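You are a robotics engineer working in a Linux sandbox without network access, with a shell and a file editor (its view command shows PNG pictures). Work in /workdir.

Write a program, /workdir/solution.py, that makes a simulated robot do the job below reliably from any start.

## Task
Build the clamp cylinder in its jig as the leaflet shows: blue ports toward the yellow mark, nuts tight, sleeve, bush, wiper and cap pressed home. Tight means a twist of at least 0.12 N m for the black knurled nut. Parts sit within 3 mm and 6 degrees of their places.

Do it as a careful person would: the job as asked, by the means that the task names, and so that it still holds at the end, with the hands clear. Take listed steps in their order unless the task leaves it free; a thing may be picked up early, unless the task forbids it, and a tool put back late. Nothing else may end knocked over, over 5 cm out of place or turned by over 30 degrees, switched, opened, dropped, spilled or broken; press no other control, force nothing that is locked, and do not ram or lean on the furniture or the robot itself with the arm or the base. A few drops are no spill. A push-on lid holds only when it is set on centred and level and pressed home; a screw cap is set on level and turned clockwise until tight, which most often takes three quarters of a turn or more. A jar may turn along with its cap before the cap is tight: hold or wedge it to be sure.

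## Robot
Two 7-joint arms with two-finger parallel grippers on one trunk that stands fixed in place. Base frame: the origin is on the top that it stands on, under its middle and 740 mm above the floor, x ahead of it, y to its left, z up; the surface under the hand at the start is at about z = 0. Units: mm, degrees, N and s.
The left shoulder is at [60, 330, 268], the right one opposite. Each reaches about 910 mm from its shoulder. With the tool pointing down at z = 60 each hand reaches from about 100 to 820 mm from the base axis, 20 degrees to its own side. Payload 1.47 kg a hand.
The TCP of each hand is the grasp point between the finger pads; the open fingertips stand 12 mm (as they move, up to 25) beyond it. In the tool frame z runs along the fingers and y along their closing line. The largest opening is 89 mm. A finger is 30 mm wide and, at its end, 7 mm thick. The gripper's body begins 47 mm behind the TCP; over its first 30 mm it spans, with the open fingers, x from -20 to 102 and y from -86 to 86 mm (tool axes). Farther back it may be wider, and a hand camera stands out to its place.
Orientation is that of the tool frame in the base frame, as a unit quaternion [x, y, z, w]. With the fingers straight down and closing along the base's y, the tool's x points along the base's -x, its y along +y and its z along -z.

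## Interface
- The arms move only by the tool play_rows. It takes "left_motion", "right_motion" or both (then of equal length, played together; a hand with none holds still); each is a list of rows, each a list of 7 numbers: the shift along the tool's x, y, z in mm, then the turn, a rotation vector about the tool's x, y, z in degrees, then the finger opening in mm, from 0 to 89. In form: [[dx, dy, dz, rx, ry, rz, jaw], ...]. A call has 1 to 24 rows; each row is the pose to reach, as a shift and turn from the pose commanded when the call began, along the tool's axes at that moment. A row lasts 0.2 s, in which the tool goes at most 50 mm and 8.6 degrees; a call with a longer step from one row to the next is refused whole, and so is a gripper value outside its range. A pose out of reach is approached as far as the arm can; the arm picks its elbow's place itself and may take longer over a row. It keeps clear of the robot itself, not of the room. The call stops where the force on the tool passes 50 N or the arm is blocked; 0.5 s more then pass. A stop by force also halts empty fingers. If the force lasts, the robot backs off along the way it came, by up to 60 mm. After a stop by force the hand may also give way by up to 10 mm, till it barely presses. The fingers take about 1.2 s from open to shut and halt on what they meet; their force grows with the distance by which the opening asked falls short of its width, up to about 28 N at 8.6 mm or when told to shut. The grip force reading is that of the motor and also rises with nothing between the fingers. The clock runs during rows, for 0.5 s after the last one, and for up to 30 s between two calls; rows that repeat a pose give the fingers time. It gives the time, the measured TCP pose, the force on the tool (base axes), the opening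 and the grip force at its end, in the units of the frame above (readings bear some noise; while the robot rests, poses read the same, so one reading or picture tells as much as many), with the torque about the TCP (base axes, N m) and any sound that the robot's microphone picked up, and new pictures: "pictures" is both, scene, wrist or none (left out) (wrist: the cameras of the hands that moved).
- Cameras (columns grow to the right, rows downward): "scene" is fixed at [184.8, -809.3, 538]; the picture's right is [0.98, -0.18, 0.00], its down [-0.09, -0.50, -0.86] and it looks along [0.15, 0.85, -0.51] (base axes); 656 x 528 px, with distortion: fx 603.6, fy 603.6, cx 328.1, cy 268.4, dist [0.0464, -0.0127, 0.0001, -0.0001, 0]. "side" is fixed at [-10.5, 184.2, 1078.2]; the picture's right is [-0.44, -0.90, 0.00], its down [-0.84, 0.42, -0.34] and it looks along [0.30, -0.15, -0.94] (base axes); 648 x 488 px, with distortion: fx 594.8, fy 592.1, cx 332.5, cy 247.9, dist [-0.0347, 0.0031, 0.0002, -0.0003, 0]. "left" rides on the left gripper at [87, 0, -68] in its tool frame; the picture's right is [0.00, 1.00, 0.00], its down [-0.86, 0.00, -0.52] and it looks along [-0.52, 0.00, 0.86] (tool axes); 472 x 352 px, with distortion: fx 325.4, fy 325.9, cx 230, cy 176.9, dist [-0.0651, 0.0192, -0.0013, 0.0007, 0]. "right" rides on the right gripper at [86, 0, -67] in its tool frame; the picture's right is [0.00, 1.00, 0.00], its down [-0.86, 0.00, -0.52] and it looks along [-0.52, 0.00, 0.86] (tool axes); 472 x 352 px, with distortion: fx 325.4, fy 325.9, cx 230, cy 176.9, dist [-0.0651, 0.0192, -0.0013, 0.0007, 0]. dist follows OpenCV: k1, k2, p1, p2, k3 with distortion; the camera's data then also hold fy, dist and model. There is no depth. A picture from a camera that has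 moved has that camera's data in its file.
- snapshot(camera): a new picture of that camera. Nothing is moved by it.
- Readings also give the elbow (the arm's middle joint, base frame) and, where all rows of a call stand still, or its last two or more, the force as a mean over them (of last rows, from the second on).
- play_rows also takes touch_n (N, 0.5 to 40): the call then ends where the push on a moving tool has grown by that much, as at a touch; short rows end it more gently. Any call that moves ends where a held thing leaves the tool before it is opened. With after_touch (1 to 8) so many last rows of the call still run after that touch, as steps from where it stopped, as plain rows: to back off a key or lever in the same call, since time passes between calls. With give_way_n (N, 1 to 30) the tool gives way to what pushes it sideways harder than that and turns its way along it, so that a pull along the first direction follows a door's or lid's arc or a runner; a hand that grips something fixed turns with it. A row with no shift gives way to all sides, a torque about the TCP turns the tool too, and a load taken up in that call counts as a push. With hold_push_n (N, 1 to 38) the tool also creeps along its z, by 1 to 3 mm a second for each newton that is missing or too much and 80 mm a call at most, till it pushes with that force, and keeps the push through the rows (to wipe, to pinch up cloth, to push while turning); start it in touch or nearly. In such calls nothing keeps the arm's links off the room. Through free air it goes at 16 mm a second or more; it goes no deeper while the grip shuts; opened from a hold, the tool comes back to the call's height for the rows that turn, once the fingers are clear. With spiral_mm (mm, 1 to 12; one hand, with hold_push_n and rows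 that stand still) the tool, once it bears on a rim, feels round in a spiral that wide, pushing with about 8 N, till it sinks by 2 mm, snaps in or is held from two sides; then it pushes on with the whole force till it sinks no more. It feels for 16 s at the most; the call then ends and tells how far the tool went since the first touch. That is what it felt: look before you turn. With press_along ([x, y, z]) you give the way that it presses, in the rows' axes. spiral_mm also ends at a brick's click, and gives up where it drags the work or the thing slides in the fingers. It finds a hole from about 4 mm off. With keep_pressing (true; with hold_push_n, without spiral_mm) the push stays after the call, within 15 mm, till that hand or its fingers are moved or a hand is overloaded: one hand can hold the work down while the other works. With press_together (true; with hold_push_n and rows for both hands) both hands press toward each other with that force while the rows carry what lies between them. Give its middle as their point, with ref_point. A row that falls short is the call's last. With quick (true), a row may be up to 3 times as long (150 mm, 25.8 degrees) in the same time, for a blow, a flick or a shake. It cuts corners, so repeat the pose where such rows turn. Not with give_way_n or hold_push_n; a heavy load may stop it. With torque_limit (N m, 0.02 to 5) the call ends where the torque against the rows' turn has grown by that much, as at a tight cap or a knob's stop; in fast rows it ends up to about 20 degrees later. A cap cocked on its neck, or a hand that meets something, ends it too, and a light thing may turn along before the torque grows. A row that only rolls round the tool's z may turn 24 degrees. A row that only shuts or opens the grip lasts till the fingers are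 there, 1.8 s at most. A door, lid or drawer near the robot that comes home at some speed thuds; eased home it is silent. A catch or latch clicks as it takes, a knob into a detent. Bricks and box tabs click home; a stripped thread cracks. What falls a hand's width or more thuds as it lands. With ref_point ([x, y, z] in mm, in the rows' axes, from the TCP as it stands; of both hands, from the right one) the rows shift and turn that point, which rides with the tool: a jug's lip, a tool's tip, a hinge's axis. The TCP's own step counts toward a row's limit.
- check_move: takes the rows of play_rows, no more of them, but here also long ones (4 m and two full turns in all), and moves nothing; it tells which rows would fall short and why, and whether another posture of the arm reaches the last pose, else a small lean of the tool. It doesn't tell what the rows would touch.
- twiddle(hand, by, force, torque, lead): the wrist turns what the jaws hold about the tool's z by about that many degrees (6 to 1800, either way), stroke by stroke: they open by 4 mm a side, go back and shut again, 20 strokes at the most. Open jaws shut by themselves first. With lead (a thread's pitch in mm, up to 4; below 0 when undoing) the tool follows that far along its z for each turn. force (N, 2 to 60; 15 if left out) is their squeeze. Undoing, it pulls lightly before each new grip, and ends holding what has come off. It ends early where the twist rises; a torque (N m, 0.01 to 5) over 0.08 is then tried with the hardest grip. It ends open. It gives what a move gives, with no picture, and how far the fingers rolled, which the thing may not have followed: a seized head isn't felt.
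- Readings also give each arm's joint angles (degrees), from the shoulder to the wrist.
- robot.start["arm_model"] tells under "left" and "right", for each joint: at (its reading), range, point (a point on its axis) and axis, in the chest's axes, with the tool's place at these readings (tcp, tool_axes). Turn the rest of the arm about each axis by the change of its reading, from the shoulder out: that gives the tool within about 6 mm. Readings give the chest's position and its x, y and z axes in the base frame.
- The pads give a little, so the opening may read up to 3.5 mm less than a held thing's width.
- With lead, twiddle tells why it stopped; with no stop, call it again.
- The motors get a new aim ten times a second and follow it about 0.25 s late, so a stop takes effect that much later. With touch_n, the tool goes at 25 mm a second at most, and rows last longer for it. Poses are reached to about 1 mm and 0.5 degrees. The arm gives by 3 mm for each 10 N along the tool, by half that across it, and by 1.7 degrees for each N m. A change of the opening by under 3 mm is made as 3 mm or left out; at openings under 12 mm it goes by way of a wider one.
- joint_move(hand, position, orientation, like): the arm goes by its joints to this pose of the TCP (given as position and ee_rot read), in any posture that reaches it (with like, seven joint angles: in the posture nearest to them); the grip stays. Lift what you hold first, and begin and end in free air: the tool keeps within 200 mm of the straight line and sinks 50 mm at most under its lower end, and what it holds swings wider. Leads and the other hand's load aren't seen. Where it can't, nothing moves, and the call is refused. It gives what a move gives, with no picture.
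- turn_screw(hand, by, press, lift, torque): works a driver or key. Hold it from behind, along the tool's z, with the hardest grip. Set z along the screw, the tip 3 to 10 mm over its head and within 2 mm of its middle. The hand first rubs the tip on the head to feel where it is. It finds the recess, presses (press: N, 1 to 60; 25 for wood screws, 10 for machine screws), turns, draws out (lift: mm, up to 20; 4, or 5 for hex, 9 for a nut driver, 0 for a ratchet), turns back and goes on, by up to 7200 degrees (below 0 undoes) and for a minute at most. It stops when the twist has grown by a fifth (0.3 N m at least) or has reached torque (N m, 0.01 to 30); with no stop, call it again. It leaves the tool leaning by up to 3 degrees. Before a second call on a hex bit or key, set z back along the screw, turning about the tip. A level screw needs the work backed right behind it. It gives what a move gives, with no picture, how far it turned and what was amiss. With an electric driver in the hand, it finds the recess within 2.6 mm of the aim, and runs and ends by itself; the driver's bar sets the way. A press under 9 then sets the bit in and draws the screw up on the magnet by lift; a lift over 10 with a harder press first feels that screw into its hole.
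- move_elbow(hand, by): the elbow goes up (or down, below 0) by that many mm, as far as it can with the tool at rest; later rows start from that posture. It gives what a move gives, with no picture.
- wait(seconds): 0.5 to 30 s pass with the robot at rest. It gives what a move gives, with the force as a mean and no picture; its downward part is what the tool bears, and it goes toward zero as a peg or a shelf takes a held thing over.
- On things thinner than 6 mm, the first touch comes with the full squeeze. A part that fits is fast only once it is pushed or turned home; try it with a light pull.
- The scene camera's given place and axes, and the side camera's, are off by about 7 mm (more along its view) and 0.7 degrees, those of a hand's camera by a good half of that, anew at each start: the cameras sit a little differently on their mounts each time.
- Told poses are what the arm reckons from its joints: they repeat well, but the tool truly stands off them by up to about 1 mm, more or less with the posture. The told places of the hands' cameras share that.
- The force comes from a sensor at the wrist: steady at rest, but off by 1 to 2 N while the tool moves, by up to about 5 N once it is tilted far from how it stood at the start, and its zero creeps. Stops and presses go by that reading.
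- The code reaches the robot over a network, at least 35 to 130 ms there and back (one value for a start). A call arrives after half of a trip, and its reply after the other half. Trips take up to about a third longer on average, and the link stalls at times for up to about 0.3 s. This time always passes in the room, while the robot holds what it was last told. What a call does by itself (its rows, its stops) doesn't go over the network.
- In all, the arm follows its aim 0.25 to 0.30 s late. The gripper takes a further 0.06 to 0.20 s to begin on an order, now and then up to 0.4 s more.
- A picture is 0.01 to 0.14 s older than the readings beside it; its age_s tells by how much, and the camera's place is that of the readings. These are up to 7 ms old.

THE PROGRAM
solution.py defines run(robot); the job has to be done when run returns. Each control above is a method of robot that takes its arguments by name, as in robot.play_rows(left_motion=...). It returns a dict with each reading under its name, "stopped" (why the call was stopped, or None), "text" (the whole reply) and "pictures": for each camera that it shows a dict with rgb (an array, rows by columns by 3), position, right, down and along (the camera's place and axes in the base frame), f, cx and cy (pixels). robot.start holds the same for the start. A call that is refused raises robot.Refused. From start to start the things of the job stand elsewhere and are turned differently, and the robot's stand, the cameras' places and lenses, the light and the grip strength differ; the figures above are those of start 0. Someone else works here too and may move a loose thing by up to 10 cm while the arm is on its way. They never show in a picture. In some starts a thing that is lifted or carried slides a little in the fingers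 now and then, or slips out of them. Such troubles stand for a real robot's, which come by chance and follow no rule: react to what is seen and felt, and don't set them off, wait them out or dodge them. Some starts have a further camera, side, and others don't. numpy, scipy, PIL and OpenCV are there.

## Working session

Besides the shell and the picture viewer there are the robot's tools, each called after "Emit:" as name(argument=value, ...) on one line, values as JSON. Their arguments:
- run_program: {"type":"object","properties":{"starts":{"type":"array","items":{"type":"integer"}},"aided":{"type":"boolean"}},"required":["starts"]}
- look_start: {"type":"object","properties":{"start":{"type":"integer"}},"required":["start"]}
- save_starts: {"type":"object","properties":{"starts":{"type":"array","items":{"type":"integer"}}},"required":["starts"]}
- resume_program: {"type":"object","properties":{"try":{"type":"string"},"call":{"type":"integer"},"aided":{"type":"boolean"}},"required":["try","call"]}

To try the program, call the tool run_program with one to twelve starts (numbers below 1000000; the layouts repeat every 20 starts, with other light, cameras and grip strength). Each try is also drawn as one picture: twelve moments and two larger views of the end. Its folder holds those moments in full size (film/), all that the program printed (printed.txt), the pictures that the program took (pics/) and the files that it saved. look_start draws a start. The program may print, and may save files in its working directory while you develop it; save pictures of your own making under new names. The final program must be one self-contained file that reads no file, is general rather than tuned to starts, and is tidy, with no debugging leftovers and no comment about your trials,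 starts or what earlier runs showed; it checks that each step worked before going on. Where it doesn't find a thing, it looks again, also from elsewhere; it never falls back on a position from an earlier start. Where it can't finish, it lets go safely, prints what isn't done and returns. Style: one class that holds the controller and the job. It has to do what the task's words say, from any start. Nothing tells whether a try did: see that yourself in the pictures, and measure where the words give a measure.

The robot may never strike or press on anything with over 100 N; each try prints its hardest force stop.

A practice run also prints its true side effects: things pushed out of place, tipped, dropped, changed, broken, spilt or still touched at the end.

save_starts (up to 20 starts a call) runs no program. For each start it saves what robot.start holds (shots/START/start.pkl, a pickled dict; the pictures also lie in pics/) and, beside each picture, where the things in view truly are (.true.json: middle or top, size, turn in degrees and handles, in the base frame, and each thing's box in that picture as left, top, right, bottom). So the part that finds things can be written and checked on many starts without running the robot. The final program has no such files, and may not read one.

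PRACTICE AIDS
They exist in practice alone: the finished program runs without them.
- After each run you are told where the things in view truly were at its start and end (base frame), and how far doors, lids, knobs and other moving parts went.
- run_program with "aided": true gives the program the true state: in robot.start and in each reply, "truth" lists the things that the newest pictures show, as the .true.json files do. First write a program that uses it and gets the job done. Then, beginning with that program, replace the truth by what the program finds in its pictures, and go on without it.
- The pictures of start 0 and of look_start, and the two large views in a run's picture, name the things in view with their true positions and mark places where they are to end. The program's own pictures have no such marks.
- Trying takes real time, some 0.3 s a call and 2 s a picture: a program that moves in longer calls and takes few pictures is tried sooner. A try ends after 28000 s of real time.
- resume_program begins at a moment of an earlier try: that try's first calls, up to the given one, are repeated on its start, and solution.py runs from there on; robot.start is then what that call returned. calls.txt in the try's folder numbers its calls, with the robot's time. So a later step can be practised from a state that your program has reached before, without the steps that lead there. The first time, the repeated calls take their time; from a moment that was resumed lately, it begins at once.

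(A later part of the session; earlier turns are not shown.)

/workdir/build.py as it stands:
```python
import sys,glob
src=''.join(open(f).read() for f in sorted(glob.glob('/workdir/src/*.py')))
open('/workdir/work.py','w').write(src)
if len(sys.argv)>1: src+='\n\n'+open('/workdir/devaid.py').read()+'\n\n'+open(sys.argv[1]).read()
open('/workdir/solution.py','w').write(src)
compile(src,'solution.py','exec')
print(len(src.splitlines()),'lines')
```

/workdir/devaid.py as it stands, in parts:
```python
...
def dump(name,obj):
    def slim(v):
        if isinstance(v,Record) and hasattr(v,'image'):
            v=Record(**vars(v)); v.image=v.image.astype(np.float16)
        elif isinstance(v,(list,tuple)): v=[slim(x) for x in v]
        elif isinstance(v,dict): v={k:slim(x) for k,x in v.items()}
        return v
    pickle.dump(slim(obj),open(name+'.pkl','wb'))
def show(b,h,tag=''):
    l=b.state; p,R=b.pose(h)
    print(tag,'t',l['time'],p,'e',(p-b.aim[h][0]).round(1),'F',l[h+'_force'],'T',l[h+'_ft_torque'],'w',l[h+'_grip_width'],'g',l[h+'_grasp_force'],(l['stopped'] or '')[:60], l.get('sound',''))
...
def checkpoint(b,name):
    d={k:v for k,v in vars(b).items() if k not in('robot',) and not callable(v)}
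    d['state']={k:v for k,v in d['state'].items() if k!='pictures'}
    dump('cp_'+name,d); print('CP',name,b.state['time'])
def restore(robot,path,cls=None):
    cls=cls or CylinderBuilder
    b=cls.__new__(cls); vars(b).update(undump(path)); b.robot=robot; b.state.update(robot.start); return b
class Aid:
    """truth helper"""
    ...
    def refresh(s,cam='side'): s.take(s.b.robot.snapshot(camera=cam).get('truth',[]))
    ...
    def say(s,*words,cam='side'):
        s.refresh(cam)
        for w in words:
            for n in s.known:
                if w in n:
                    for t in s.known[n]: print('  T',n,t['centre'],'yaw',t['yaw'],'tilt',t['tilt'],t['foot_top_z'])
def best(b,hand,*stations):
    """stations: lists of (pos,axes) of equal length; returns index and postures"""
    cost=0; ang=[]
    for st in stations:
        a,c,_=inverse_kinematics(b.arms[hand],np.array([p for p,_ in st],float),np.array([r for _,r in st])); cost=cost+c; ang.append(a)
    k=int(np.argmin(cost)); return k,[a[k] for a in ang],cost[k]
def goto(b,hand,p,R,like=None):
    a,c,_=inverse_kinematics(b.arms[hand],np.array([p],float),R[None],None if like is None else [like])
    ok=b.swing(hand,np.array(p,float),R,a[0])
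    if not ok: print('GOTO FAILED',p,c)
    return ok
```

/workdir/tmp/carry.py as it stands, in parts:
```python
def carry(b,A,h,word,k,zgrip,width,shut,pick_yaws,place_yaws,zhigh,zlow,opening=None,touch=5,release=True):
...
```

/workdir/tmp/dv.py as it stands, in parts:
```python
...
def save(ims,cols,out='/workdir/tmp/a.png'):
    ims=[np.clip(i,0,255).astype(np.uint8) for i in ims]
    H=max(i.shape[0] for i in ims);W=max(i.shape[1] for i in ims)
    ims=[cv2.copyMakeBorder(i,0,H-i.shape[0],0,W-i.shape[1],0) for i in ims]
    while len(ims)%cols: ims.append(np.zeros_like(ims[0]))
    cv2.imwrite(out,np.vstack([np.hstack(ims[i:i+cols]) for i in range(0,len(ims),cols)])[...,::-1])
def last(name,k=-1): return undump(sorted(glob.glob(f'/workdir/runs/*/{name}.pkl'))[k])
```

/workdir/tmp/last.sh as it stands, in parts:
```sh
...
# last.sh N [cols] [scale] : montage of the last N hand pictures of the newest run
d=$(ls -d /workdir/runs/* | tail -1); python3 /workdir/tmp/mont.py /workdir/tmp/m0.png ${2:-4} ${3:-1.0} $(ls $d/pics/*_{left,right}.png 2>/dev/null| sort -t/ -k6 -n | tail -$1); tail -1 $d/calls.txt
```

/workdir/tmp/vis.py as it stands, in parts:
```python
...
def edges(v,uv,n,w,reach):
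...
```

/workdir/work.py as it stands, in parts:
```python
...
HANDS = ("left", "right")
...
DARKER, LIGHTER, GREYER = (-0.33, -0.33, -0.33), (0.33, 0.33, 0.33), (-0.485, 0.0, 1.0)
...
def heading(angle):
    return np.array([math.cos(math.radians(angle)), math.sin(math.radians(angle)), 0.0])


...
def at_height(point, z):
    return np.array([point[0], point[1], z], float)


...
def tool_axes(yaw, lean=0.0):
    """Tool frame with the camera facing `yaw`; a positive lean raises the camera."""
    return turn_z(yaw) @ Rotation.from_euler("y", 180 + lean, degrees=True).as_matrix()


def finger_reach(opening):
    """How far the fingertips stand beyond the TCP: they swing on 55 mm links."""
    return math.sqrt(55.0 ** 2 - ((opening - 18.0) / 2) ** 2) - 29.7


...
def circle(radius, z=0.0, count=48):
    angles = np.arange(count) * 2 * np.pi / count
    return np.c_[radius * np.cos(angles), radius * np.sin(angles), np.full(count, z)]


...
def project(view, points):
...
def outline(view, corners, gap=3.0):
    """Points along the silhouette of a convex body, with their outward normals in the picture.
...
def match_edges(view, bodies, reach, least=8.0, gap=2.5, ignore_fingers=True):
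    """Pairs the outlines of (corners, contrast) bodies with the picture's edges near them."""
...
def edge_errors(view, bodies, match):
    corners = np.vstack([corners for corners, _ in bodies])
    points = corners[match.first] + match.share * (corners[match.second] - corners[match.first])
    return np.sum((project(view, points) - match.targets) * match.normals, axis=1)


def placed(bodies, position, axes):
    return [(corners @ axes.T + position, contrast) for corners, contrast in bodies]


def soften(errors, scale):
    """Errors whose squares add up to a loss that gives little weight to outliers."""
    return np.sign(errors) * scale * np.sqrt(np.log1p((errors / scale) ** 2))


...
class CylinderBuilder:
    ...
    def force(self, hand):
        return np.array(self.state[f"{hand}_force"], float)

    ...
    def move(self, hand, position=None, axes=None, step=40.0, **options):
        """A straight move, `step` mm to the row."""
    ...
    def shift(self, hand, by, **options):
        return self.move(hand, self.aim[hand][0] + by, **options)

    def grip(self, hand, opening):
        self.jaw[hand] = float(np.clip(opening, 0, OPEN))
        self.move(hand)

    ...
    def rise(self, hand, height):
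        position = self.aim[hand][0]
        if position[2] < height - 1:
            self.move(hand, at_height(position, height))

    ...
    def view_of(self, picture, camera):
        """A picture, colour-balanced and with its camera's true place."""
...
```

View /workdir/tmp/a.png

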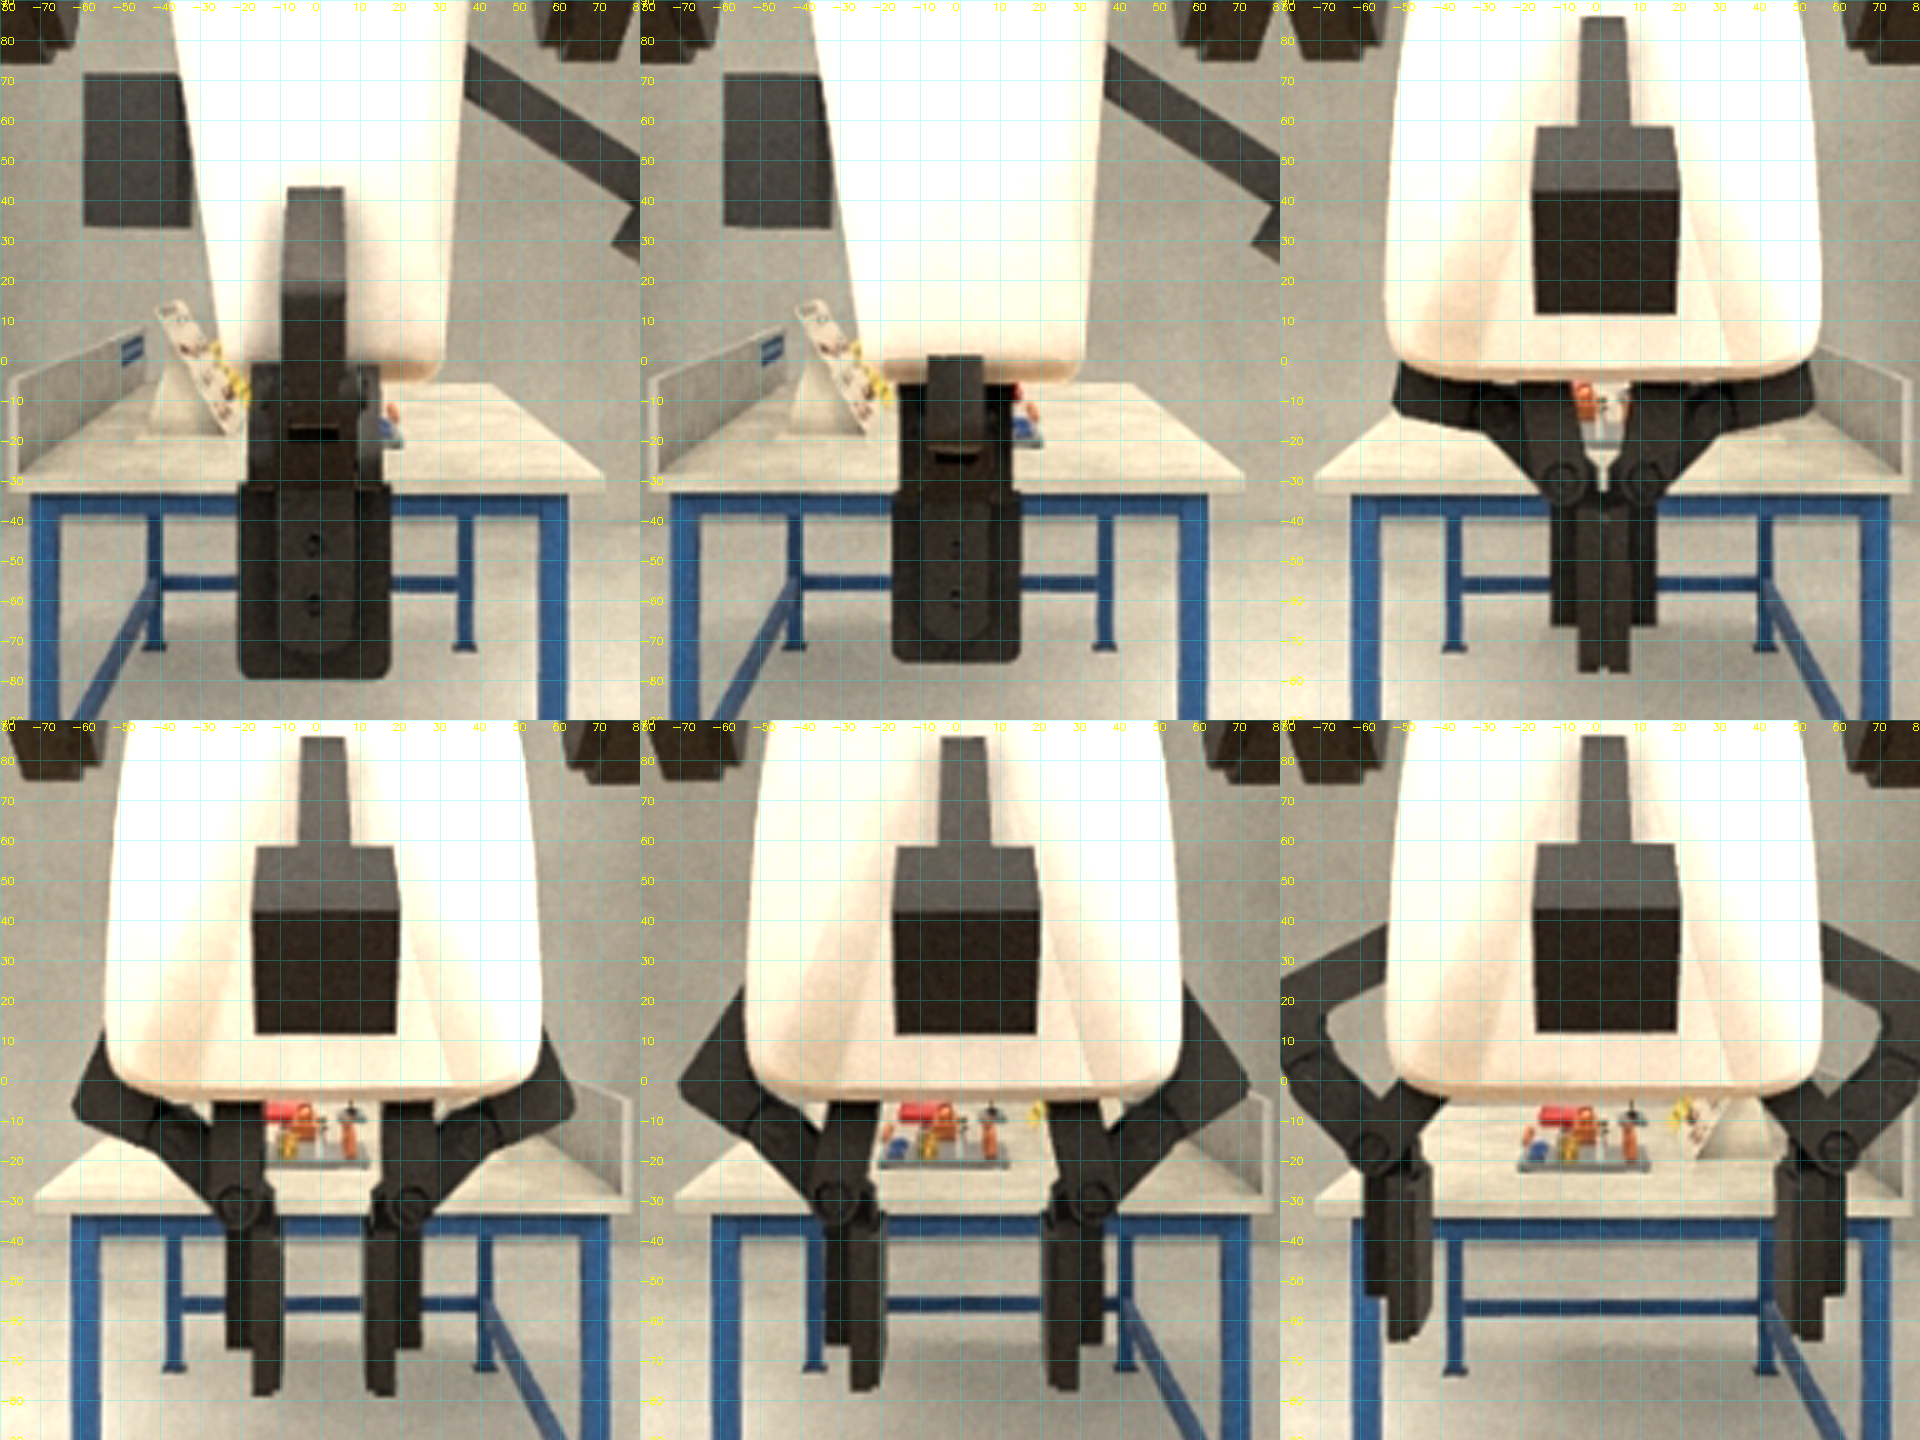

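```bash
cd /workdir && cat > tmp/crop.py <<'E'
import cv2,sys,numpy as np
# crop.py cols scale x0 y0 x1 y1 files (hand pictures turned upright)
cols=int(sys.argv[1]); sc=float(sys.argv[2]); x0,y0,x1,y1=map(int,sys.argv[3:7]); ims=[]
for f in sys.argv[7:]:
    im=cv2.imread(f)
    if 'left' in f.split('/')[-1] or 'right' in f.split('/')[-1]: im=cv2.rotate(im,cv2.ROTATE_180)
    im=cv2.resize(im[y0:y1,x0:x1],None,fx=sc,fy=sc,interpolation=cv2.INTER_CUBIC)
    im=(255*(im/255.)**0.8).astype(np.uint8)
    cv2.putText(im,f.split('/')[-1][:-4],(3,im.shape[0]-5),0,0.45,(0,255,255),1); ims.append(im)
while len(ims)%cols: ims.append(np.zeros_like(ims[0]))
cv2.imwrite('/workdir/tmp/m0.png',np.vstack([np.hstack(ims[i:i+cols]) for i in range(0,len(ims),cols)]))
E
python3 tmp/crop.py 4 3 160 20 315 260 runs/012_start10/pics/{125,137,145,158}_left.png; grep -n " 94\.\| 112\." runs/012_start10/calls.txt
```

```text
91:91 94.1 s play_rows
92:92 94.2 s snapshot
93:93 94.2 s snapshot
109:109 112.1 s play_rows
110:110 112.2 s snapshot
111:111 112.2 s snapshot
```

View /workdir/tmp/m0.png

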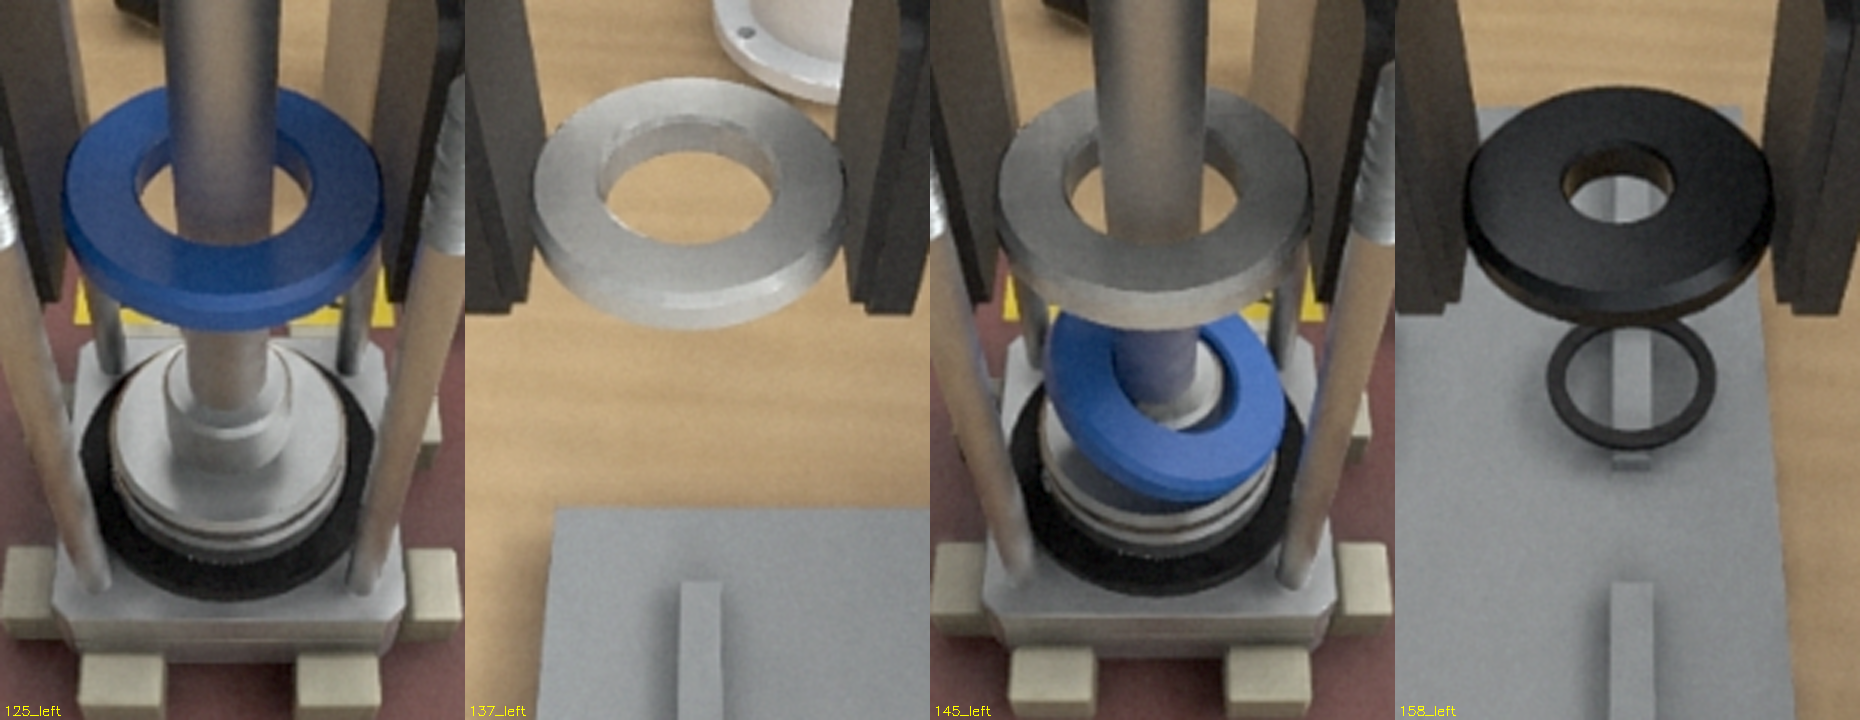

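```bash
cd /workdir && cat > src/35_fit.py <<'E'
def fit(views, bodies, position, axes, spread, reaches=(6, 3, 2), least=8.0):
    """The pose at which the bodies' outlines best match the pictures' edges.

    `spread` tells how far the guess may be off: along x, y and z, and in turns about them.
    """
    spread = np.maximum(np.array(spread, float), 1e-3)

    def pose(x):
        return position + x[:3], Rotation.from_rotvec(x[3:], degrees=True).as_matrix() @ axes

    def errors(x, matches, scale):
        shape = placed(bodies, *pose(x * spread))
        return np.concatenate([soften(edge_errors(view, shape, match), scale)
                               for view, match in zip(views, matches)] + [x])

    x = np.zeros(6)
    for reach in reaches:
        matches = [match_edges(view, placed(bodies, *pose(x * spread)), reach, least) for view in views]
        x = least_squares(errors, x, args=(matches, max(0.5, reach / 5)), max_nfev=6).x
    shape = placed(bodies, *pose(x * spread))
    close = sum(np.sum(np.abs(edge_errors(view, shape, match)) < 0.9) for view, match in zip(views, matches))
    seen = sum(match.seen for match in matches)
    position, axes = pose(x * spread)
    return Record(position=position, axes=axes, match=close / (seen + 5), seen=seen,
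                  tilt=math.degrees(math.acos(np.clip(axes[2, 2], -1, 1))))


def turned(*profile, count=40):
    """A convex body of revolution from (radius, height) pairs."""
    return np.vstack([circle(radius, z, count) for radius, z in profile])


def disc(radius, low, high, chamfer=0.0):
    return turned((radius - chamfer, low), (radius, low + chamfer), (radius, high - chamfer),
                  (radius - chamfer, high))


E
cat >> devaid.py <<'E'
class Dev(CylinderBuilder):
    log=[]
    def look(s,camera,tag=''):
        r=s.robot.snapshot(camera=camera); v=s.view_of(r['pictures'][camera],camera)
        v.truth=r.get('truth'); v.tag=tag; v.time=r.get('time'); s.log.append(v); return v
E
cat > tmp/e2.py <<'E'
BLUER=(-0.7,0,0.7)
def run(robot):
    b=restore(robot,'/workdir/runs/012_start10/cp_rod.pkl',Dev); A=Aid(b); A.refresh(); A.refresh('scene')
    h='left'; J=b.jig_by[h]; R1=b.aim[h][1]
    for z in (200,170,112):
        b.move(h,at_height(J,z)); b.look(h,'empty%d'%z)
    b.rise(h,200)
    t=A('blue'); c=np.array(t['centre']); ys=[t['yaw']+90,t['yaw']-90]
    k0,(a0,),_=best(b,h,[(at_height(c,60),tool_axes(y)) for y in ys]); R0=tool_axes(ys[k0])
    b.jaw[h]=55
    goto(b,h,at_height(c,190),R0,a0); b.move(h,at_height(c,110)); b.look(h,'pre110'); b.move(h,at_height(c,63)); b.look(h,'pre63'); b.move(h,at_height(c,48),step=5,touch_n=6); b.look(h,'pre48')
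    b.grip(h,30); b.rise(h,200); b.look(h,'held')
    goto(b,h,at_height(J,200),R1); b.look(h,'over'); b.move(h,at_height(J,180)); b.move(h,at_height(J,111),step=5,touch_n=5); show(b,h); b.look(h,'low')
    checkpoint(b,'bluelow'); dump('views',b.log)
E
python3 build.py tmp/e2.py
```

```text
711 lines
```

Emit:
resume_program(try="012_start10", call=93, aided=true)

```text
start 10: the program ran to its end; ended at 113 s after 24 calls; force stops 0; side effects: cyl seal is still touched; picture: runs/015_start10/film.png
truly, at the start (base frame, mm): end cover middle [452.0, 128.0, 59.0], turned 139.0 degrees; piston rod middle [331.0, 156.0, 64.0], turned -71.0 degrees; black gasket middle [462.0, 361.0, 28.0], turned -88.0 degrees; black gasket middle [465.0, 277.0, 28.0], turned -88.0 degrees; blue piston seal middle [372.0, 358.0, 29.0], turned -88.0 degrees; white guide ring middle [375.0, 274.0, 29.0], turned -88.0 degrees; dark piston plate middle [552.0, 364.0, 29.0], turned -88.0 degrees; cylinder barrel middle [275.0, 46.0, 28.0], turned -5.0 degrees; rod cover middle [542.0, -100.0, 14.0], turned 158.0 degrees; brass cushion sleeve middle [536.0, 8.0, 7.0], turned -136.0 degrees; bronze rod bush middle [301.0, -88.0, 12.0], turned -131.0 degrees; green wiper ring middle [491.0, -300.0, 30.0], turned -96.0 degrees; red thread cap middle [227.0, -317.0, 9.0], turned -56.0 degrees; black knurled nut middle [228.0, -24.0, 8.0], turned -36.0 degrees; black knurled nut middle [447.0, -150.0, 8.0], turned 141.0 degrees; black knurled nut middle [405.0, -247.0, 26.0], turned 114.0 degrees
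truly, at the end (base frame, mm): end cover middle [400.0, 0.0, 69.0], turned -90.0 degrees; piston rod middle [400.0, 0.0, 91.0], turned -41.0 degrees; black gasket middle [462.0, 361.0, 28.0], turned -88.0 degrees; black gasket middle [400.0, -1.0, 32.0], turned -89.0 degrees; blue piston seal middle [400.0, 0.0, 92.0], turned -90.0 degrees; white guide ring middle [375.0, 274.0, 29.0], turned -88.0 degrees; dark piston plate middle [552.0, 364.0, 29.0], turned -88.0 degrees; cylinder barrel middle [275.0, 46.0, 28.0], turned -5.0 degrees; rod cover middle [542.0, -100.0, 14.0], turned 158.0 degrees; brass cushion sleeve middle [536.0, 8.0, 7.0], turned -136.0 degrees; bronze rod bush middle [301.0, -88.0, 12.0], turned -131.0 degrees; green wiper ring middle [491.0, -300.0, 30.0], turned -96.0 degrees; red thread cap middle [227.0, -317.0, 9.0], turned -56.0 degrees; black knurled nut middle [228.0, -24.0, 8.0], turned -36.0 degrees; black knurled nut middle [447.0, -150.0, 8.0], turned 141.0 degrees; black knurled nut middle [405.0, -247.0, 26.0], turned 114.0 degrees
 t 113.3 [400.2   0.  110.7] e [-0.2  0.  -0.3] F [-0.1, 0.0, -0.3] T [0.01, -0.03, -0.01] w 39.1 g 21.4  
CP bluelow 113.3
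```

```bash
cd /workdir && cat >> tmp/dv.py <<'E'
def draw(v,bodies,sc=3,crop=None,col=(0,255,0),gamma=0.8):
    im=(255*(np.clip(v.image,0,255)/255)**gamma).astype(np.uint8); im=cv2.resize(im,None,fx=sc,fy=sc,interpolation=cv2.INTER_CUBIC)
    allp=[]
    for c,_ in bodies:
        f,s,sh,n=outline(v,c,2.5); p=project(v,c[f]+sh[:,None]*(c[s]-c[f])); allp.append(p)
        for q in (p+0.5)*sc-0.5: cv2.circle(im,(int(round(q[0])),int(round(q[1]))),0 if sc<3 else 1,col,-1)
    if crop is not None:
        p=np.vstack(allp); lo=np.maximum(p.min(0)-crop,0)*sc; hi=np.maximum(p.max(0)+crop,1)*sc
        im=im[int(lo[1]):int(hi[1]),int(lo[0]):int(hi[0])]
    return im[::-1,::-1] if v.camera in HANDS else im
E
cat > tmp/a.py <<'E'
from dv import *
V=last('views'); ims=[]; I=np.eye(3)
BLUER=(-0.7,0,0.7)
ring=[(disc(19.5,0,6,0.8),BLUER)]
rod=[(turned((6,29),(6,114)),None),(turned((5,114),(5,126),(4,127)),None)]
flange=[(disc(19.5,12,17,0.5),LIGHTER)]
for v in V:
    if v.tag.startswith('pre'):
        r=fit([v],ring,np.array([372,358,26.]),I,[2,2,0.01,0,0,0]); r2=fit([v],ring,np.array([372,358,26.]),I,[2,2,3,0,0,0]); print(v.tag,r.position,round(r.match,2),r2.position, v.tool[0])
        ims.append(draw(v,placed(ring,r.position,r.axes),3,10))
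    if v.tag in('held','over','low'):
        p,R=v.tool
        for sp in ([2,2,2,0,0,0],[2,2,2,3,3,0]):
            r=fit([v],ring,p-[0,0,22],I,sp); print(v.tag,r.position,R.T@(r.position-p),round(r.match,2),round(r.tilt,1))
        ims.append(draw(v,placed(ring,r.position,r.axes),3,10))
    if v.tag.startswith('empty') or v.tag in('low',):
        for bd in (rod,flange,rod+flange):
            r=fit([v],bd,np.array([400,0,27.]),I,[2,2,0.01,0,0,0]); print(v.tag,r.position,round(r.match,2))
        ims.append(draw(v,placed(bd,r.position,r.axes),3,10))
save(ims,5)
E
python3 build.py; cd tmp; python3 a.py
```

```text
632 lines
empty200 [400.11  -0.39  27.  ] 0.62
empty200 [401.39  -0.04  27.  ] 0.56
empty200 [400.15  -0.39  27.  ] 0.5
empty170 [400.27  -0.12  27.  ] 0.61
empty170 [399.13   0.84  27.  ] 0.35
empty170 [400.72  -0.08  27.  ] 0.55
empty112 [400.06  -0.27  27.  ] 0.81
empty112 [398.79   0.43  27.  ] 0.4
empty112 [401.57  -0.22  27.  ] 0.76
pre110 [371.93 358.09  26.  ] 0.95 [372.17 358.1   26.41] [372.  358.  110.9]
pre63 [372.02 358.09  26.  ] 0.95 [372.4  358.11  26.48] [372.1 357.7  63.3]
pre48 [371.76 358.25  26.  ] 0.94 [372.26 358.34  26.53] [372.2 357.9  47.9]
held [369.95 358.45 176.98] [-1.28 -0.25 22.72] 0.47 0.0
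held [370.29 358.38 177.26] [-0.95 -0.17 22.44] 0.5 0.3
over [399.41   0.92 177.59] [-1.19  0.33 22.51] 0.49 0.0
over [399.49   1.21 177.71] [-1.11  0.04 22.39] 0.5 0.4
low [400.07   0.05  89.4 ] [-0.09 -0.01 21.3 ] 0.72 0.0
low [400.38   0.04  89.67] [ 0.22  0.   21.03] 0.76 0.3
low [400.47  -0.35  27.  ] 0.62
low [401.55  -0.23  27.  ] 0.77
low [401.51  -0.32  27.  ] 0.66
```

View /workdir/tmp/a.png

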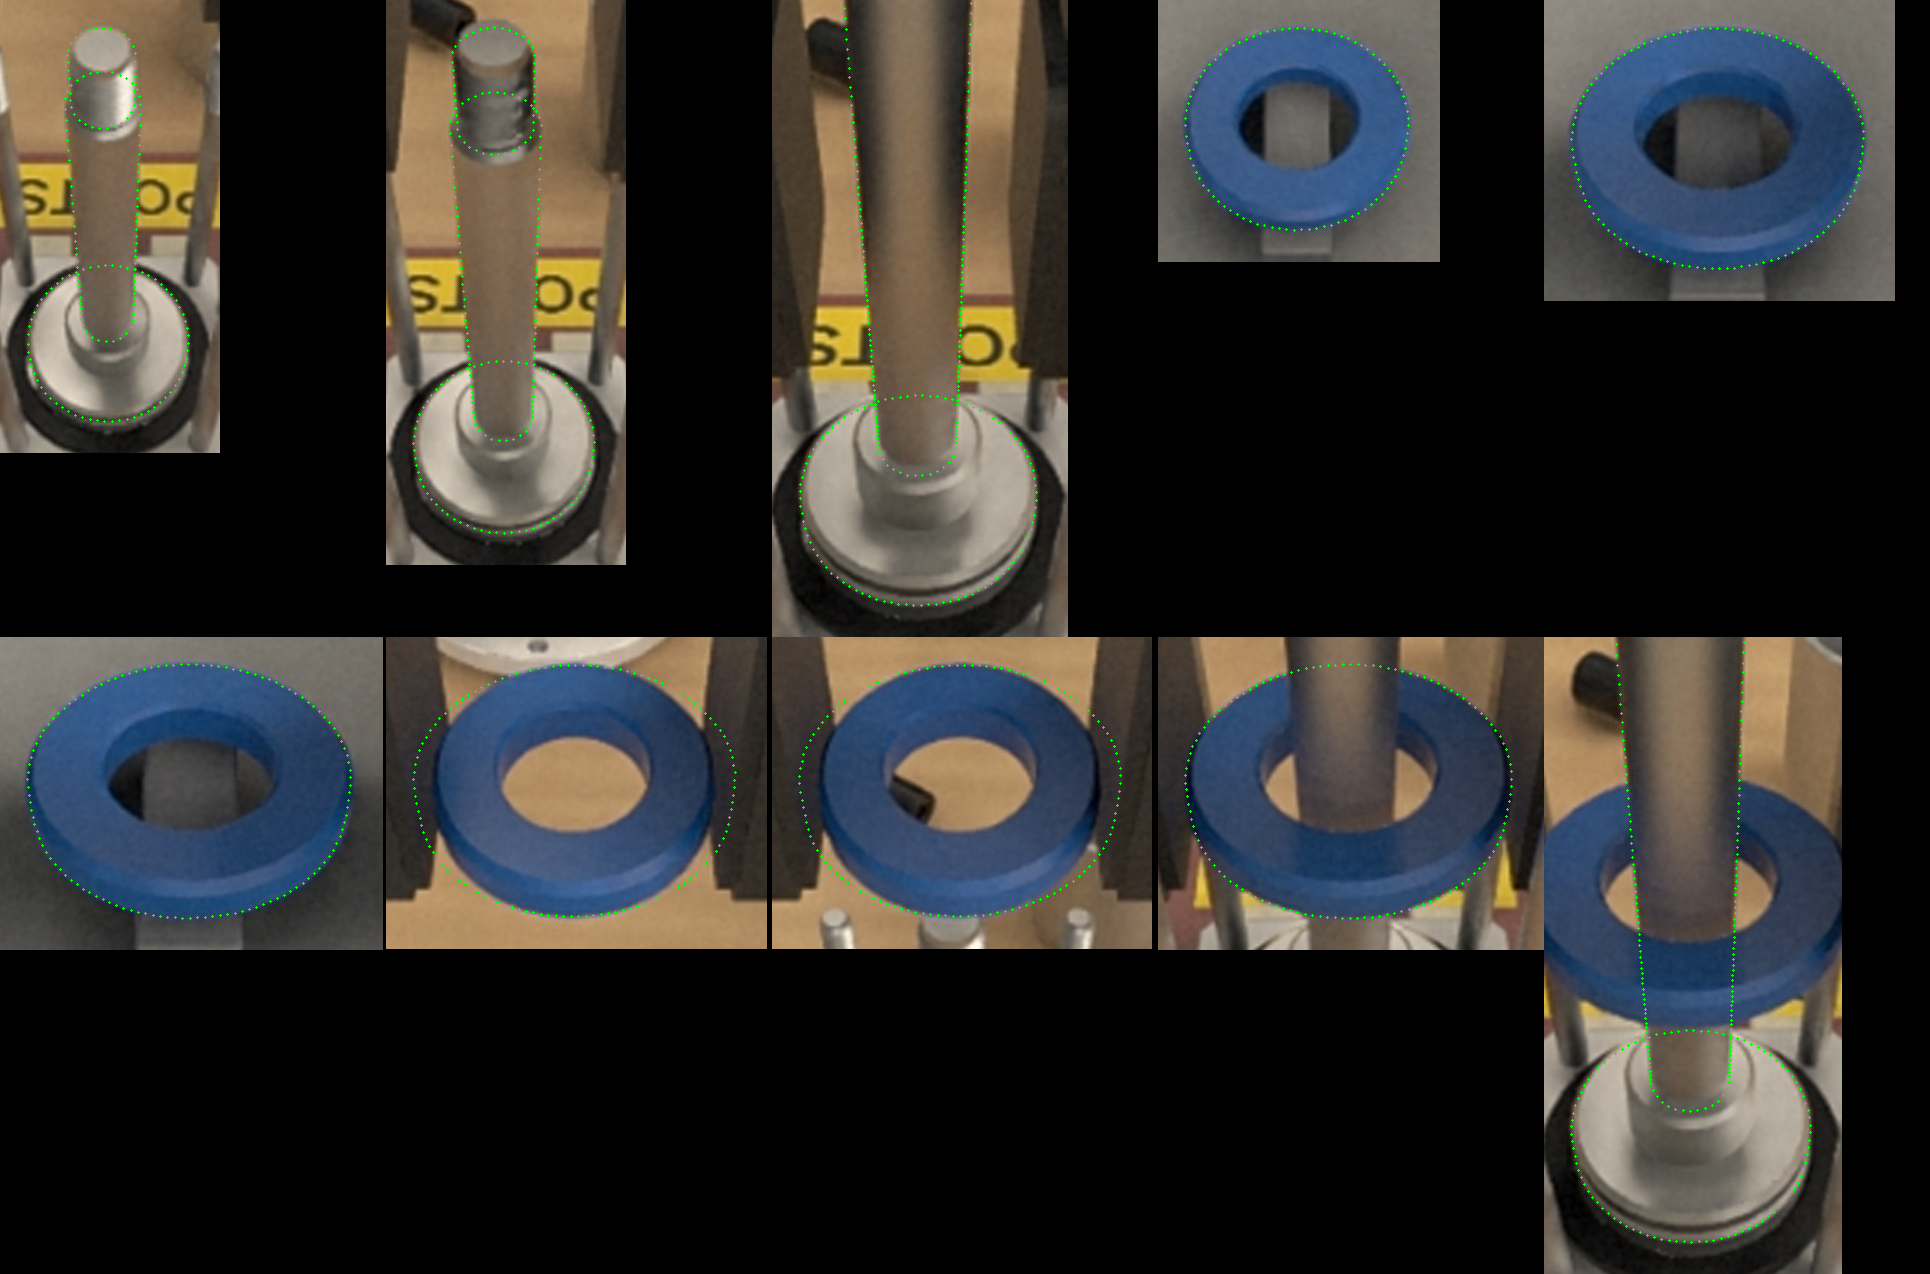

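```bash
cd /workdir && tail -1 runs/015_start10/calls.txt; cat > tmp/e2.py <<'E'
def run(robot):
    b=restore(robot,'/workdir/runs/015_start10/cp_bluelow.pkl',Dev); A=Aid(b)
    h='left'; J=b.jig_by[h]; R1=b.aim[h][1]
    b.move(h,at_height(J,104),step=1,touch_n=2); show(b,h); b.shift(h,[0,0,1.5]); show(b,h)
    for w in (34,37,40,43):
        b.grip(h,w); show(b,h,str(w)); b.look(h); A.say('blue')
    dump('views',b.log)
E
python3 build.py tmp/e2.py
```

```text
117 113.3 s snapshot
704 lines
```

Emit:
resume_program(try="015_start10", call=117, aided=true)

```text
start 10: the program ran to its end; ended at 121 s after 14 calls; force stops 0; side effects: none; picture: runs/016_start10/film.png
truly, at the start (base frame, mm): end cover middle [452.0, 128.0, 59.0], turned 139.0 degrees; piston rod middle [331.0, 156.0, 64.0], turned -71.0 degrees; black gasket middle [462.0, 361.0, 28.0], turned -88.0 degrees; black gasket middle [465.0, 277.0, 28.0], turned -88.0 degrees; blue piston seal middle [372.0, 358.0, 29.0], turned -88.0 degrees; white guide ring middle [375.0, 274.0, 29.0], turned -88.0 degrees; dark piston plate middle [552.0, 364.0, 29.0], turned -88.0 degrees; cylinder barrel middle [275.0, 46.0, 28.0], turned -5.0 degrees; rod cover middle [542.0, -100.0, 14.0], turned 158.0 degrees; brass cushion sleeve middle [536.0, 8.0, 7.0], turned -136.0 degrees; bronze rod bush middle [301.0, -88.0, 12.0], turned -131.0 degrees; green wiper ring middle [491.0, -300.0, 30.0], turned -96.0 degrees; red thread cap middle [227.0, -317.0, 9.0], turned -56.0 degrees; black knurled nut middle [228.0, -24.0, 8.0], turned -36.0 degrees; black knurled nut middle [447.0, -150.0, 8.0], turned 141.0 degrees; black knurled nut middle [405.0, -247.0, 26.0], turned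 114.0 degrees
truly, at the end (base frame, mm): end cover middle [400.0, 0.0, 69.0], turned -90.0 degrees; piston rod middle [400.0, 0.0, 91.0], turned -41.0 degrees; black gasket middle [462.0, 361.0, 28.0], turned -88.0 degrees; black gasket middle [400.0, -1.0, 32.0], turned -89.0 degrees; blue piston seal middle [400.0, 0.0, 54.0], turned -91.0 degrees; white guide ring middle [375.0, 274.0, 29.0], turned -88.0 degrees; dark piston plate middle [552.0, 364.0, 29.0], turned -88.0 degrees; cylinder barrel middle [275.0, 46.0, 28.0], turned -5.0 degrees; rod cover middle [542.0, -100.0, 14.0], turned 158.0 degrees; brass cushion sleeve middle [536.0, 8.0, 7.0], turned -136.0 degrees; bronze rod bush middle [301.0, -88.0, 12.0], turned -131.0 degrees; green wiper ring middle [491.0, -300.0, 30.0], turned -96.0 degrees; red thread cap middle [227.0, -317.0, 9.0], turned -56.0 degrees; black knurled nut middle [228.0, -24.0, 8.0], turned -36.0 degrees; black knurled nut middle [447.0, -150.0, 8.0], turned 141.0 degrees; black knurled nut middle [405.0, -247.0, 26.0], turned 114.0 degrees
 t 115.0 [400.8  -0.4 107.8] e [0. 0. 0.] F [0.5, 0.3, 0.5] T [-0.07, 0.06, 0.0] w 39.1 g 21.4 stopped in row 5 (left hand): the force on the tool changed  
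 t 115.7 [400.5   0.1 109. ] e [-0.3  0.5 -0.3] F [0.2, 0.2, -0.1] T [-0.04, 0.03, -0.01] w 39.1 g 21.6  
34 t 117.0 [400.4   0.2 108.9] e [-0.4  0.6 -0.4] F [0.1, 0.3, 0.0] T [-0.05, 0.02, 0.0] w 39.1 g 12.0  
  T blue piston seal [400.0, 0.0, 90.0] yaw -90.0 tilt 0 [87.0, 93.0]
37 t 118.3 [400.4   0.2 108.8] e [-0.4  0.6 -0.5] F [0.2, 0.3, 0.0] T [-0.05, 0.04, 0.0] w 39.1 g 4.1  
  T blue piston seal [400.0, 0.0, 90.0] yaw -90.0 tilt 0 [87.0, 93.0]
40 t 119.7 [400.4   0.2 108.7] e [-0.4  0.6 -0.6] F [0.2, 0.3, 0.0] T [-0.04, 0.03, -0.01] w 39.6 g 0.1  
  T blue piston seal [400.0, 0.0, 54.0] yaw -91.0 tilt 18 [43.0, 64.0]
43 t 121.1 [400.5   0.1 109.8] e [-0.3  0.5  0.5] F [0.0, 0.1, -0.4] T [-0.01, 0.0, 0.0] w 42.7 g 0.1  
  T blue piston seal [400.0, 0.0, 54.0] yaw -91.0 tilt 18 [43.0, 64.0]
```

```bash
cd /workdir && python3 tmp/crop.py 4 3 160 20 315 260 $(ls runs/016_start10/pics/*_left.png | tail -4)
```

```text
(no output)
```

View /workdir/tmp/m0.png

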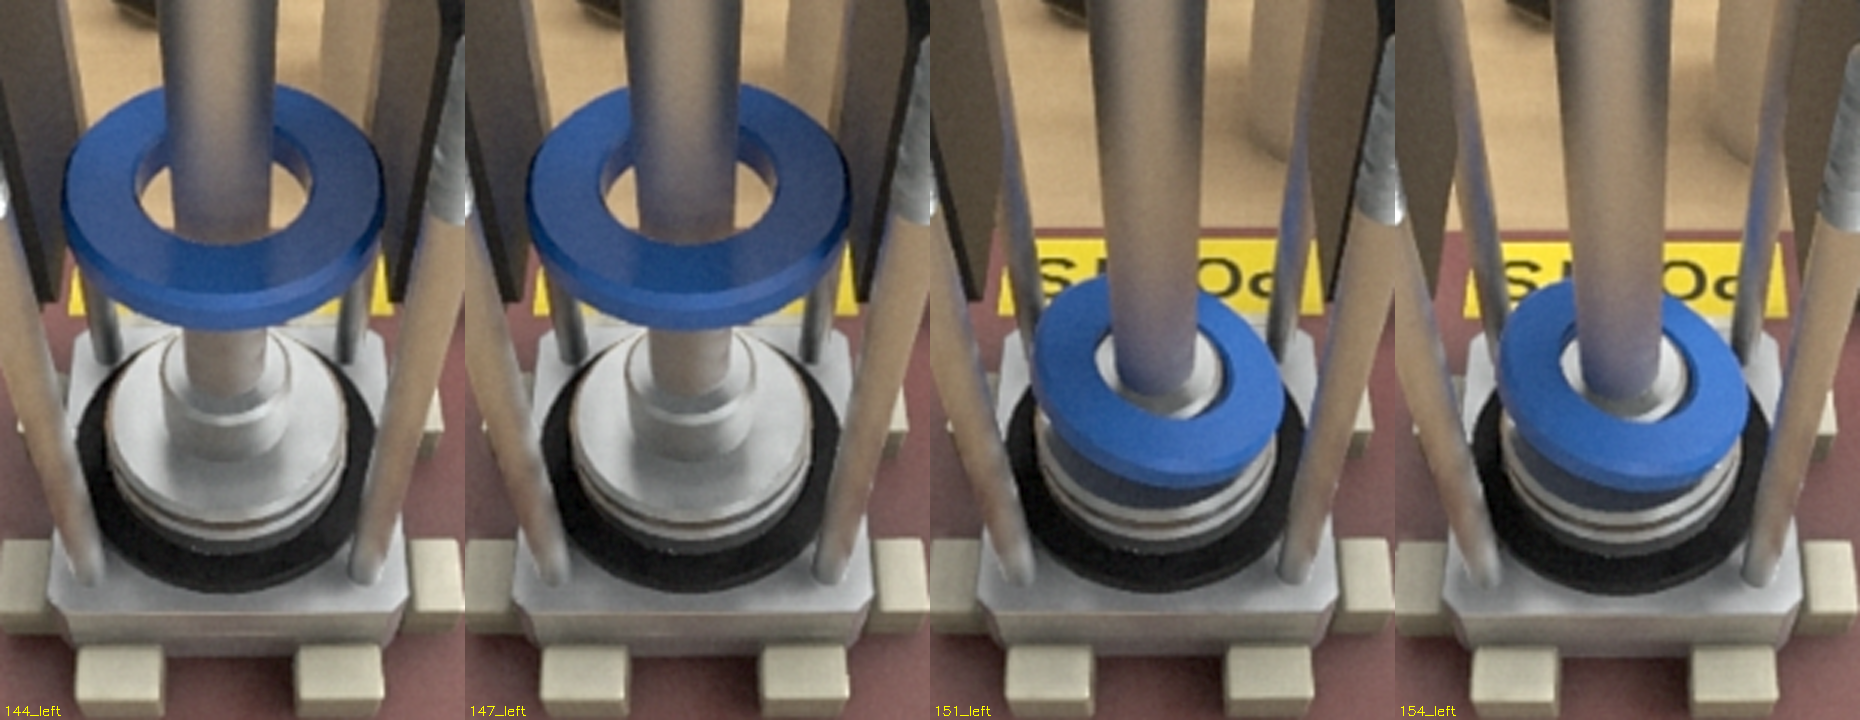

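```bash
cd /workdir && tail -1 runs/016_start10/calls.txt; cat > tmp/beside.py <<'E'
def beside(b,h,az,u0,lean,z,w):
    """TCP pose with the fingertips' back edge u0 from the rod toward az at height z"""
    R=tool_axes(az+180,-lean); J=b.jig_by[h]
    return at_height(J,z)+u0*heading(az)-R@[-15,0,finger_reach(w)],R
E
cat tmp/carry.py tmp/beside.py - > tmp/e2.py <<'E'
def run(robot):
    b=restore(robot,'/workdir/runs/015_start10/cp_bluelow.pkl',Dev); A=Aid(b)
    h='left'; J=b.jig_by[h]; b.aim[h]=(b.pose(h)[0],b.aim[h][1]); b.jaw[h]=43
    print(b.arms[h].range.T)
    b.rise(h,200); b.look(h,'cocked'); b.jaw[h]=13
    p,R=beside(b,h,-45,10,5,57,13)
    b.move(h,at_height(p,200),R); b.move(h,p+[0,0,75]); b.look(h); b.move(h,p+[0,0,14],step=5,touch_n=3); show(b,h); b.look(h); A.say('blue')
    for k in range(4):
        b.move(h,p+[0,0,9-3*k],step=1,touch_n=4); show(b,h); A.say('blue','piston rod')
    b.look(h)
    b.rise(h,200); b.look(h); A.say('blue'); checkpoint(b,'blue')
    dump('views',b.log)
E
python3 build.py tmp/e2.py
```

```text
131 121.2 s snapshot
731 lines
```

Emit:
resume_program(try="016_start10", call=131, aided=true)

```text
start 10: the program ran to its end; ended at 135 s after 20 calls; force stops 0; side effects: none; picture: runs/017_start10/film.png
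truly, at the start (base frame, mm): end cover middle [452.0, 128.0, 59.0], turned 139.0 degrees; piston rod middle [331.0, 156.0, 64.0], turned -71.0 degrees; black gasket middle [462.0, 361.0, 28.0], turned -88.0 degrees; black gasket middle [465.0, 277.0, 28.0], turned -88.0 degrees; blue piston seal middle [372.0, 358.0, 29.0], turned -88.0 degrees; white guide ring middle [375.0, 274.0, 29.0], turned -88.0 degrees; dark piston plate middle [552.0, 364.0, 29.0], turned -88.0 degrees; cylinder barrel middle [275.0, 46.0, 28.0], turned -5.0 degrees; rod cover middle [542.0, -100.0, 14.0], turned 158.0 degrees; brass cushion sleeve middle [536.0, 8.0, 7.0], turned -136.0 degrees; bronze rod bush middle [301.0, -88.0, 12.0], turned -131.0 degrees; green wiper ring middle [491.0, -300.0, 30.0], turned -96.0 degrees; red thread cap middle [227.0, -317.0, 9.0], turned -56.0 degrees; black knurled nut middle [228.0, -24.0, 8.0], turned -36.0 degrees; black knurled nut middle [447.0, -150.0, 8.0], turned 141.0 degrees; black knurled nut middle [405.0, -247.0, 26.0], turned 114.0 degrees
truly, at the end (base frame, mm): end cover middle [400.0, 0.0, 69.0], turned -90.0 degrees; piston rod middle [400.0, 0.0, 91.0], turned -41.0 degrees; black gasket middle [462.0, 361.0, 28.0], turned -88.0 degrees; black gasket middle [400.0, 0.0, 32.0], turned -89.0 degrees; blue piston seal middle [400.0, 0.0, 47.0], turned -89.0 degrees; white guide ring middle [375.0, 274.0, 29.0], turned -88.0 degrees; dark piston plate middle [552.0, 364.0, 29.0], turned -88.0 degrees; cylinder barrel middle [275.0, 46.0, 28.0], turned -5.0 degrees; rod cover middle [542.0, -100.0, 14.0], turned 158.0 degrees; brass cushion sleeve middle [536.0, 8.0, 7.0], turned -136.0 degrees; bronze rod bush middle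 [301.0, -88.0, 12.0], turned -131.0 degrees; green wiper ring middle [491.0, -300.0, 30.0], turned -96.0 degrees; red thread cap middle [227.0, -317.0, 9.0], turned -56.0 degrees; black knurled nut middle [228.0, -24.0, 8.0], turned -36.0 degrees; black knurled nut middle [447.0, -150.0, 8.0], turned 141.0 degrees; black knurled nut middle [405.0, -247.0, 26.0], turned 114.0 degrees
[[-175. -116. -175.   -3. -175.  -95. -175.]
 [ 175.  118.  175.  181.  175.  178.  175.]]
 t 128.3 [419.4 -18.4  94.6] e [-0.2  0.8 -0.2] F [0.0, 0.3, 0.1] T [-0.05, -0.01, 0.01] w 12.7 g 0.0  
  T blue piston seal [400.0, 0.0, 54.0] yaw -91.0 tilt 18 [43.0, 64.0]
 t 130.0 [419.2 -18.9  88.9] e [-0.4  0.3 -0.9] F [0.1, 0.2, -0.3] T [-0.03, 0.0, 0.02] w 12.7 g 0.1  
  T blue piston seal [400.0, 0.0, 54.0] yaw -91.0 tilt 18 [43.0, 64.0]
  T piston rod [400.0, 0.0, 91.0] yaw -41.0 tilt 0 [27.0, 154.0]
 t 131.2 [419.7 -19.5  86.1] e [ 0.1 -0.3 -0.7] F [0.0, -0.2, 0.7] T [-0.01, -0.01, 0.01] w 12.7 g 0.0  
  T blue piston seal [400.0, 0.0, 54.0] yaw -91.0 tilt 17 [44.0, 64.0]
  T piston rod [400.0, 0.0, 91.0] yaw -41.0 tilt 0 [27.0, 154.0]
 t 132.4 [419.5 -18.7  83.5] e [-0.1  0.5 -0.3] F [0.2, -0.9, 0.6] T [0.03, -0.05, 0.0] w 12.7 g 0.4  
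  T blue piston seal [400.0, 0.0, 53.0] yaw -89.0 tilt 11 [45.0, 62.0]
  T piston rod [400.0, 0.0, 91.0] yaw -41.0 tilt 0 [27.0, 154.0]
 t 133.6 [419.7 -19.6  81.1] e [ 0.1 -0.4  0.3] F [-1.5, 1.5, 2.7] T [-0.1, -0.13, 0.0] w 12.7 g 0.2  
  T blue piston seal [400.0, 0.0, 47.0] yaw -89.0 tilt 0 [44.0, 50.0]
  T piston rod [400.0, 0.0, 91.0] yaw -41.0 tilt 0 [27.0, 154.0]
  T blue piston seal [400.0, 0.0, 47.0] yaw -89.0 tilt 0 [44.0, 50.0]
CP blue 135.0
```

```bash
cd /workdir && tail -1 runs/017_start10/calls.txt; cat tmp/carry.py tmp/beside.py - > tmp/e2.py <<'E'
def run(robot):
    b=restore(robot,'/workdir/runs/017_start10/cp_blue.pkl',Dev); A=Aid(b); A.refresh(); A.refresh('scene')
    h='left'
    b.jig_by[h]=np.array([400.1,-0.3,0])
    carry(b,A,'left','white',0,48,39,30,across,sq,185,110)
    carry(b,A,'left','dark',0,48,38,30,across,sq,185,110)
    checkpoint(b,'plate')
    carry(b,A,'left','sleeve',0,27,20,0,lambda t:[0,30,-30],sq,185,110)
    checkpoint(b,'sleeve')
    b.jaw[h]=14
    p,R=beside(b,h,135,-2,15,76,14)
    goto(b,h,at_height(p,200),R); b.move(h,p+[0,0,85]); b.look(h); b.move(h,p+[0,0,20],step=5,touch_n=3); show(b,h); b.look(h); A.say('sleeve')
    for k in range(8):
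        ok=b.move(h,p+[0,0,12-3*k],step=1,touch_n=25); show(b,h); A.say('sleeve')
        if b.force(h)[2]>35: break
    b.look(h)
    b.rise(h,200); b.look(h); A.say('sleeve','piston rod'); checkpoint(b,'pressed')
    dump('views',b.log)
E
python3 build.py tmp/e2.py
```

```text
151 135.2 s snapshot
737 lines
```

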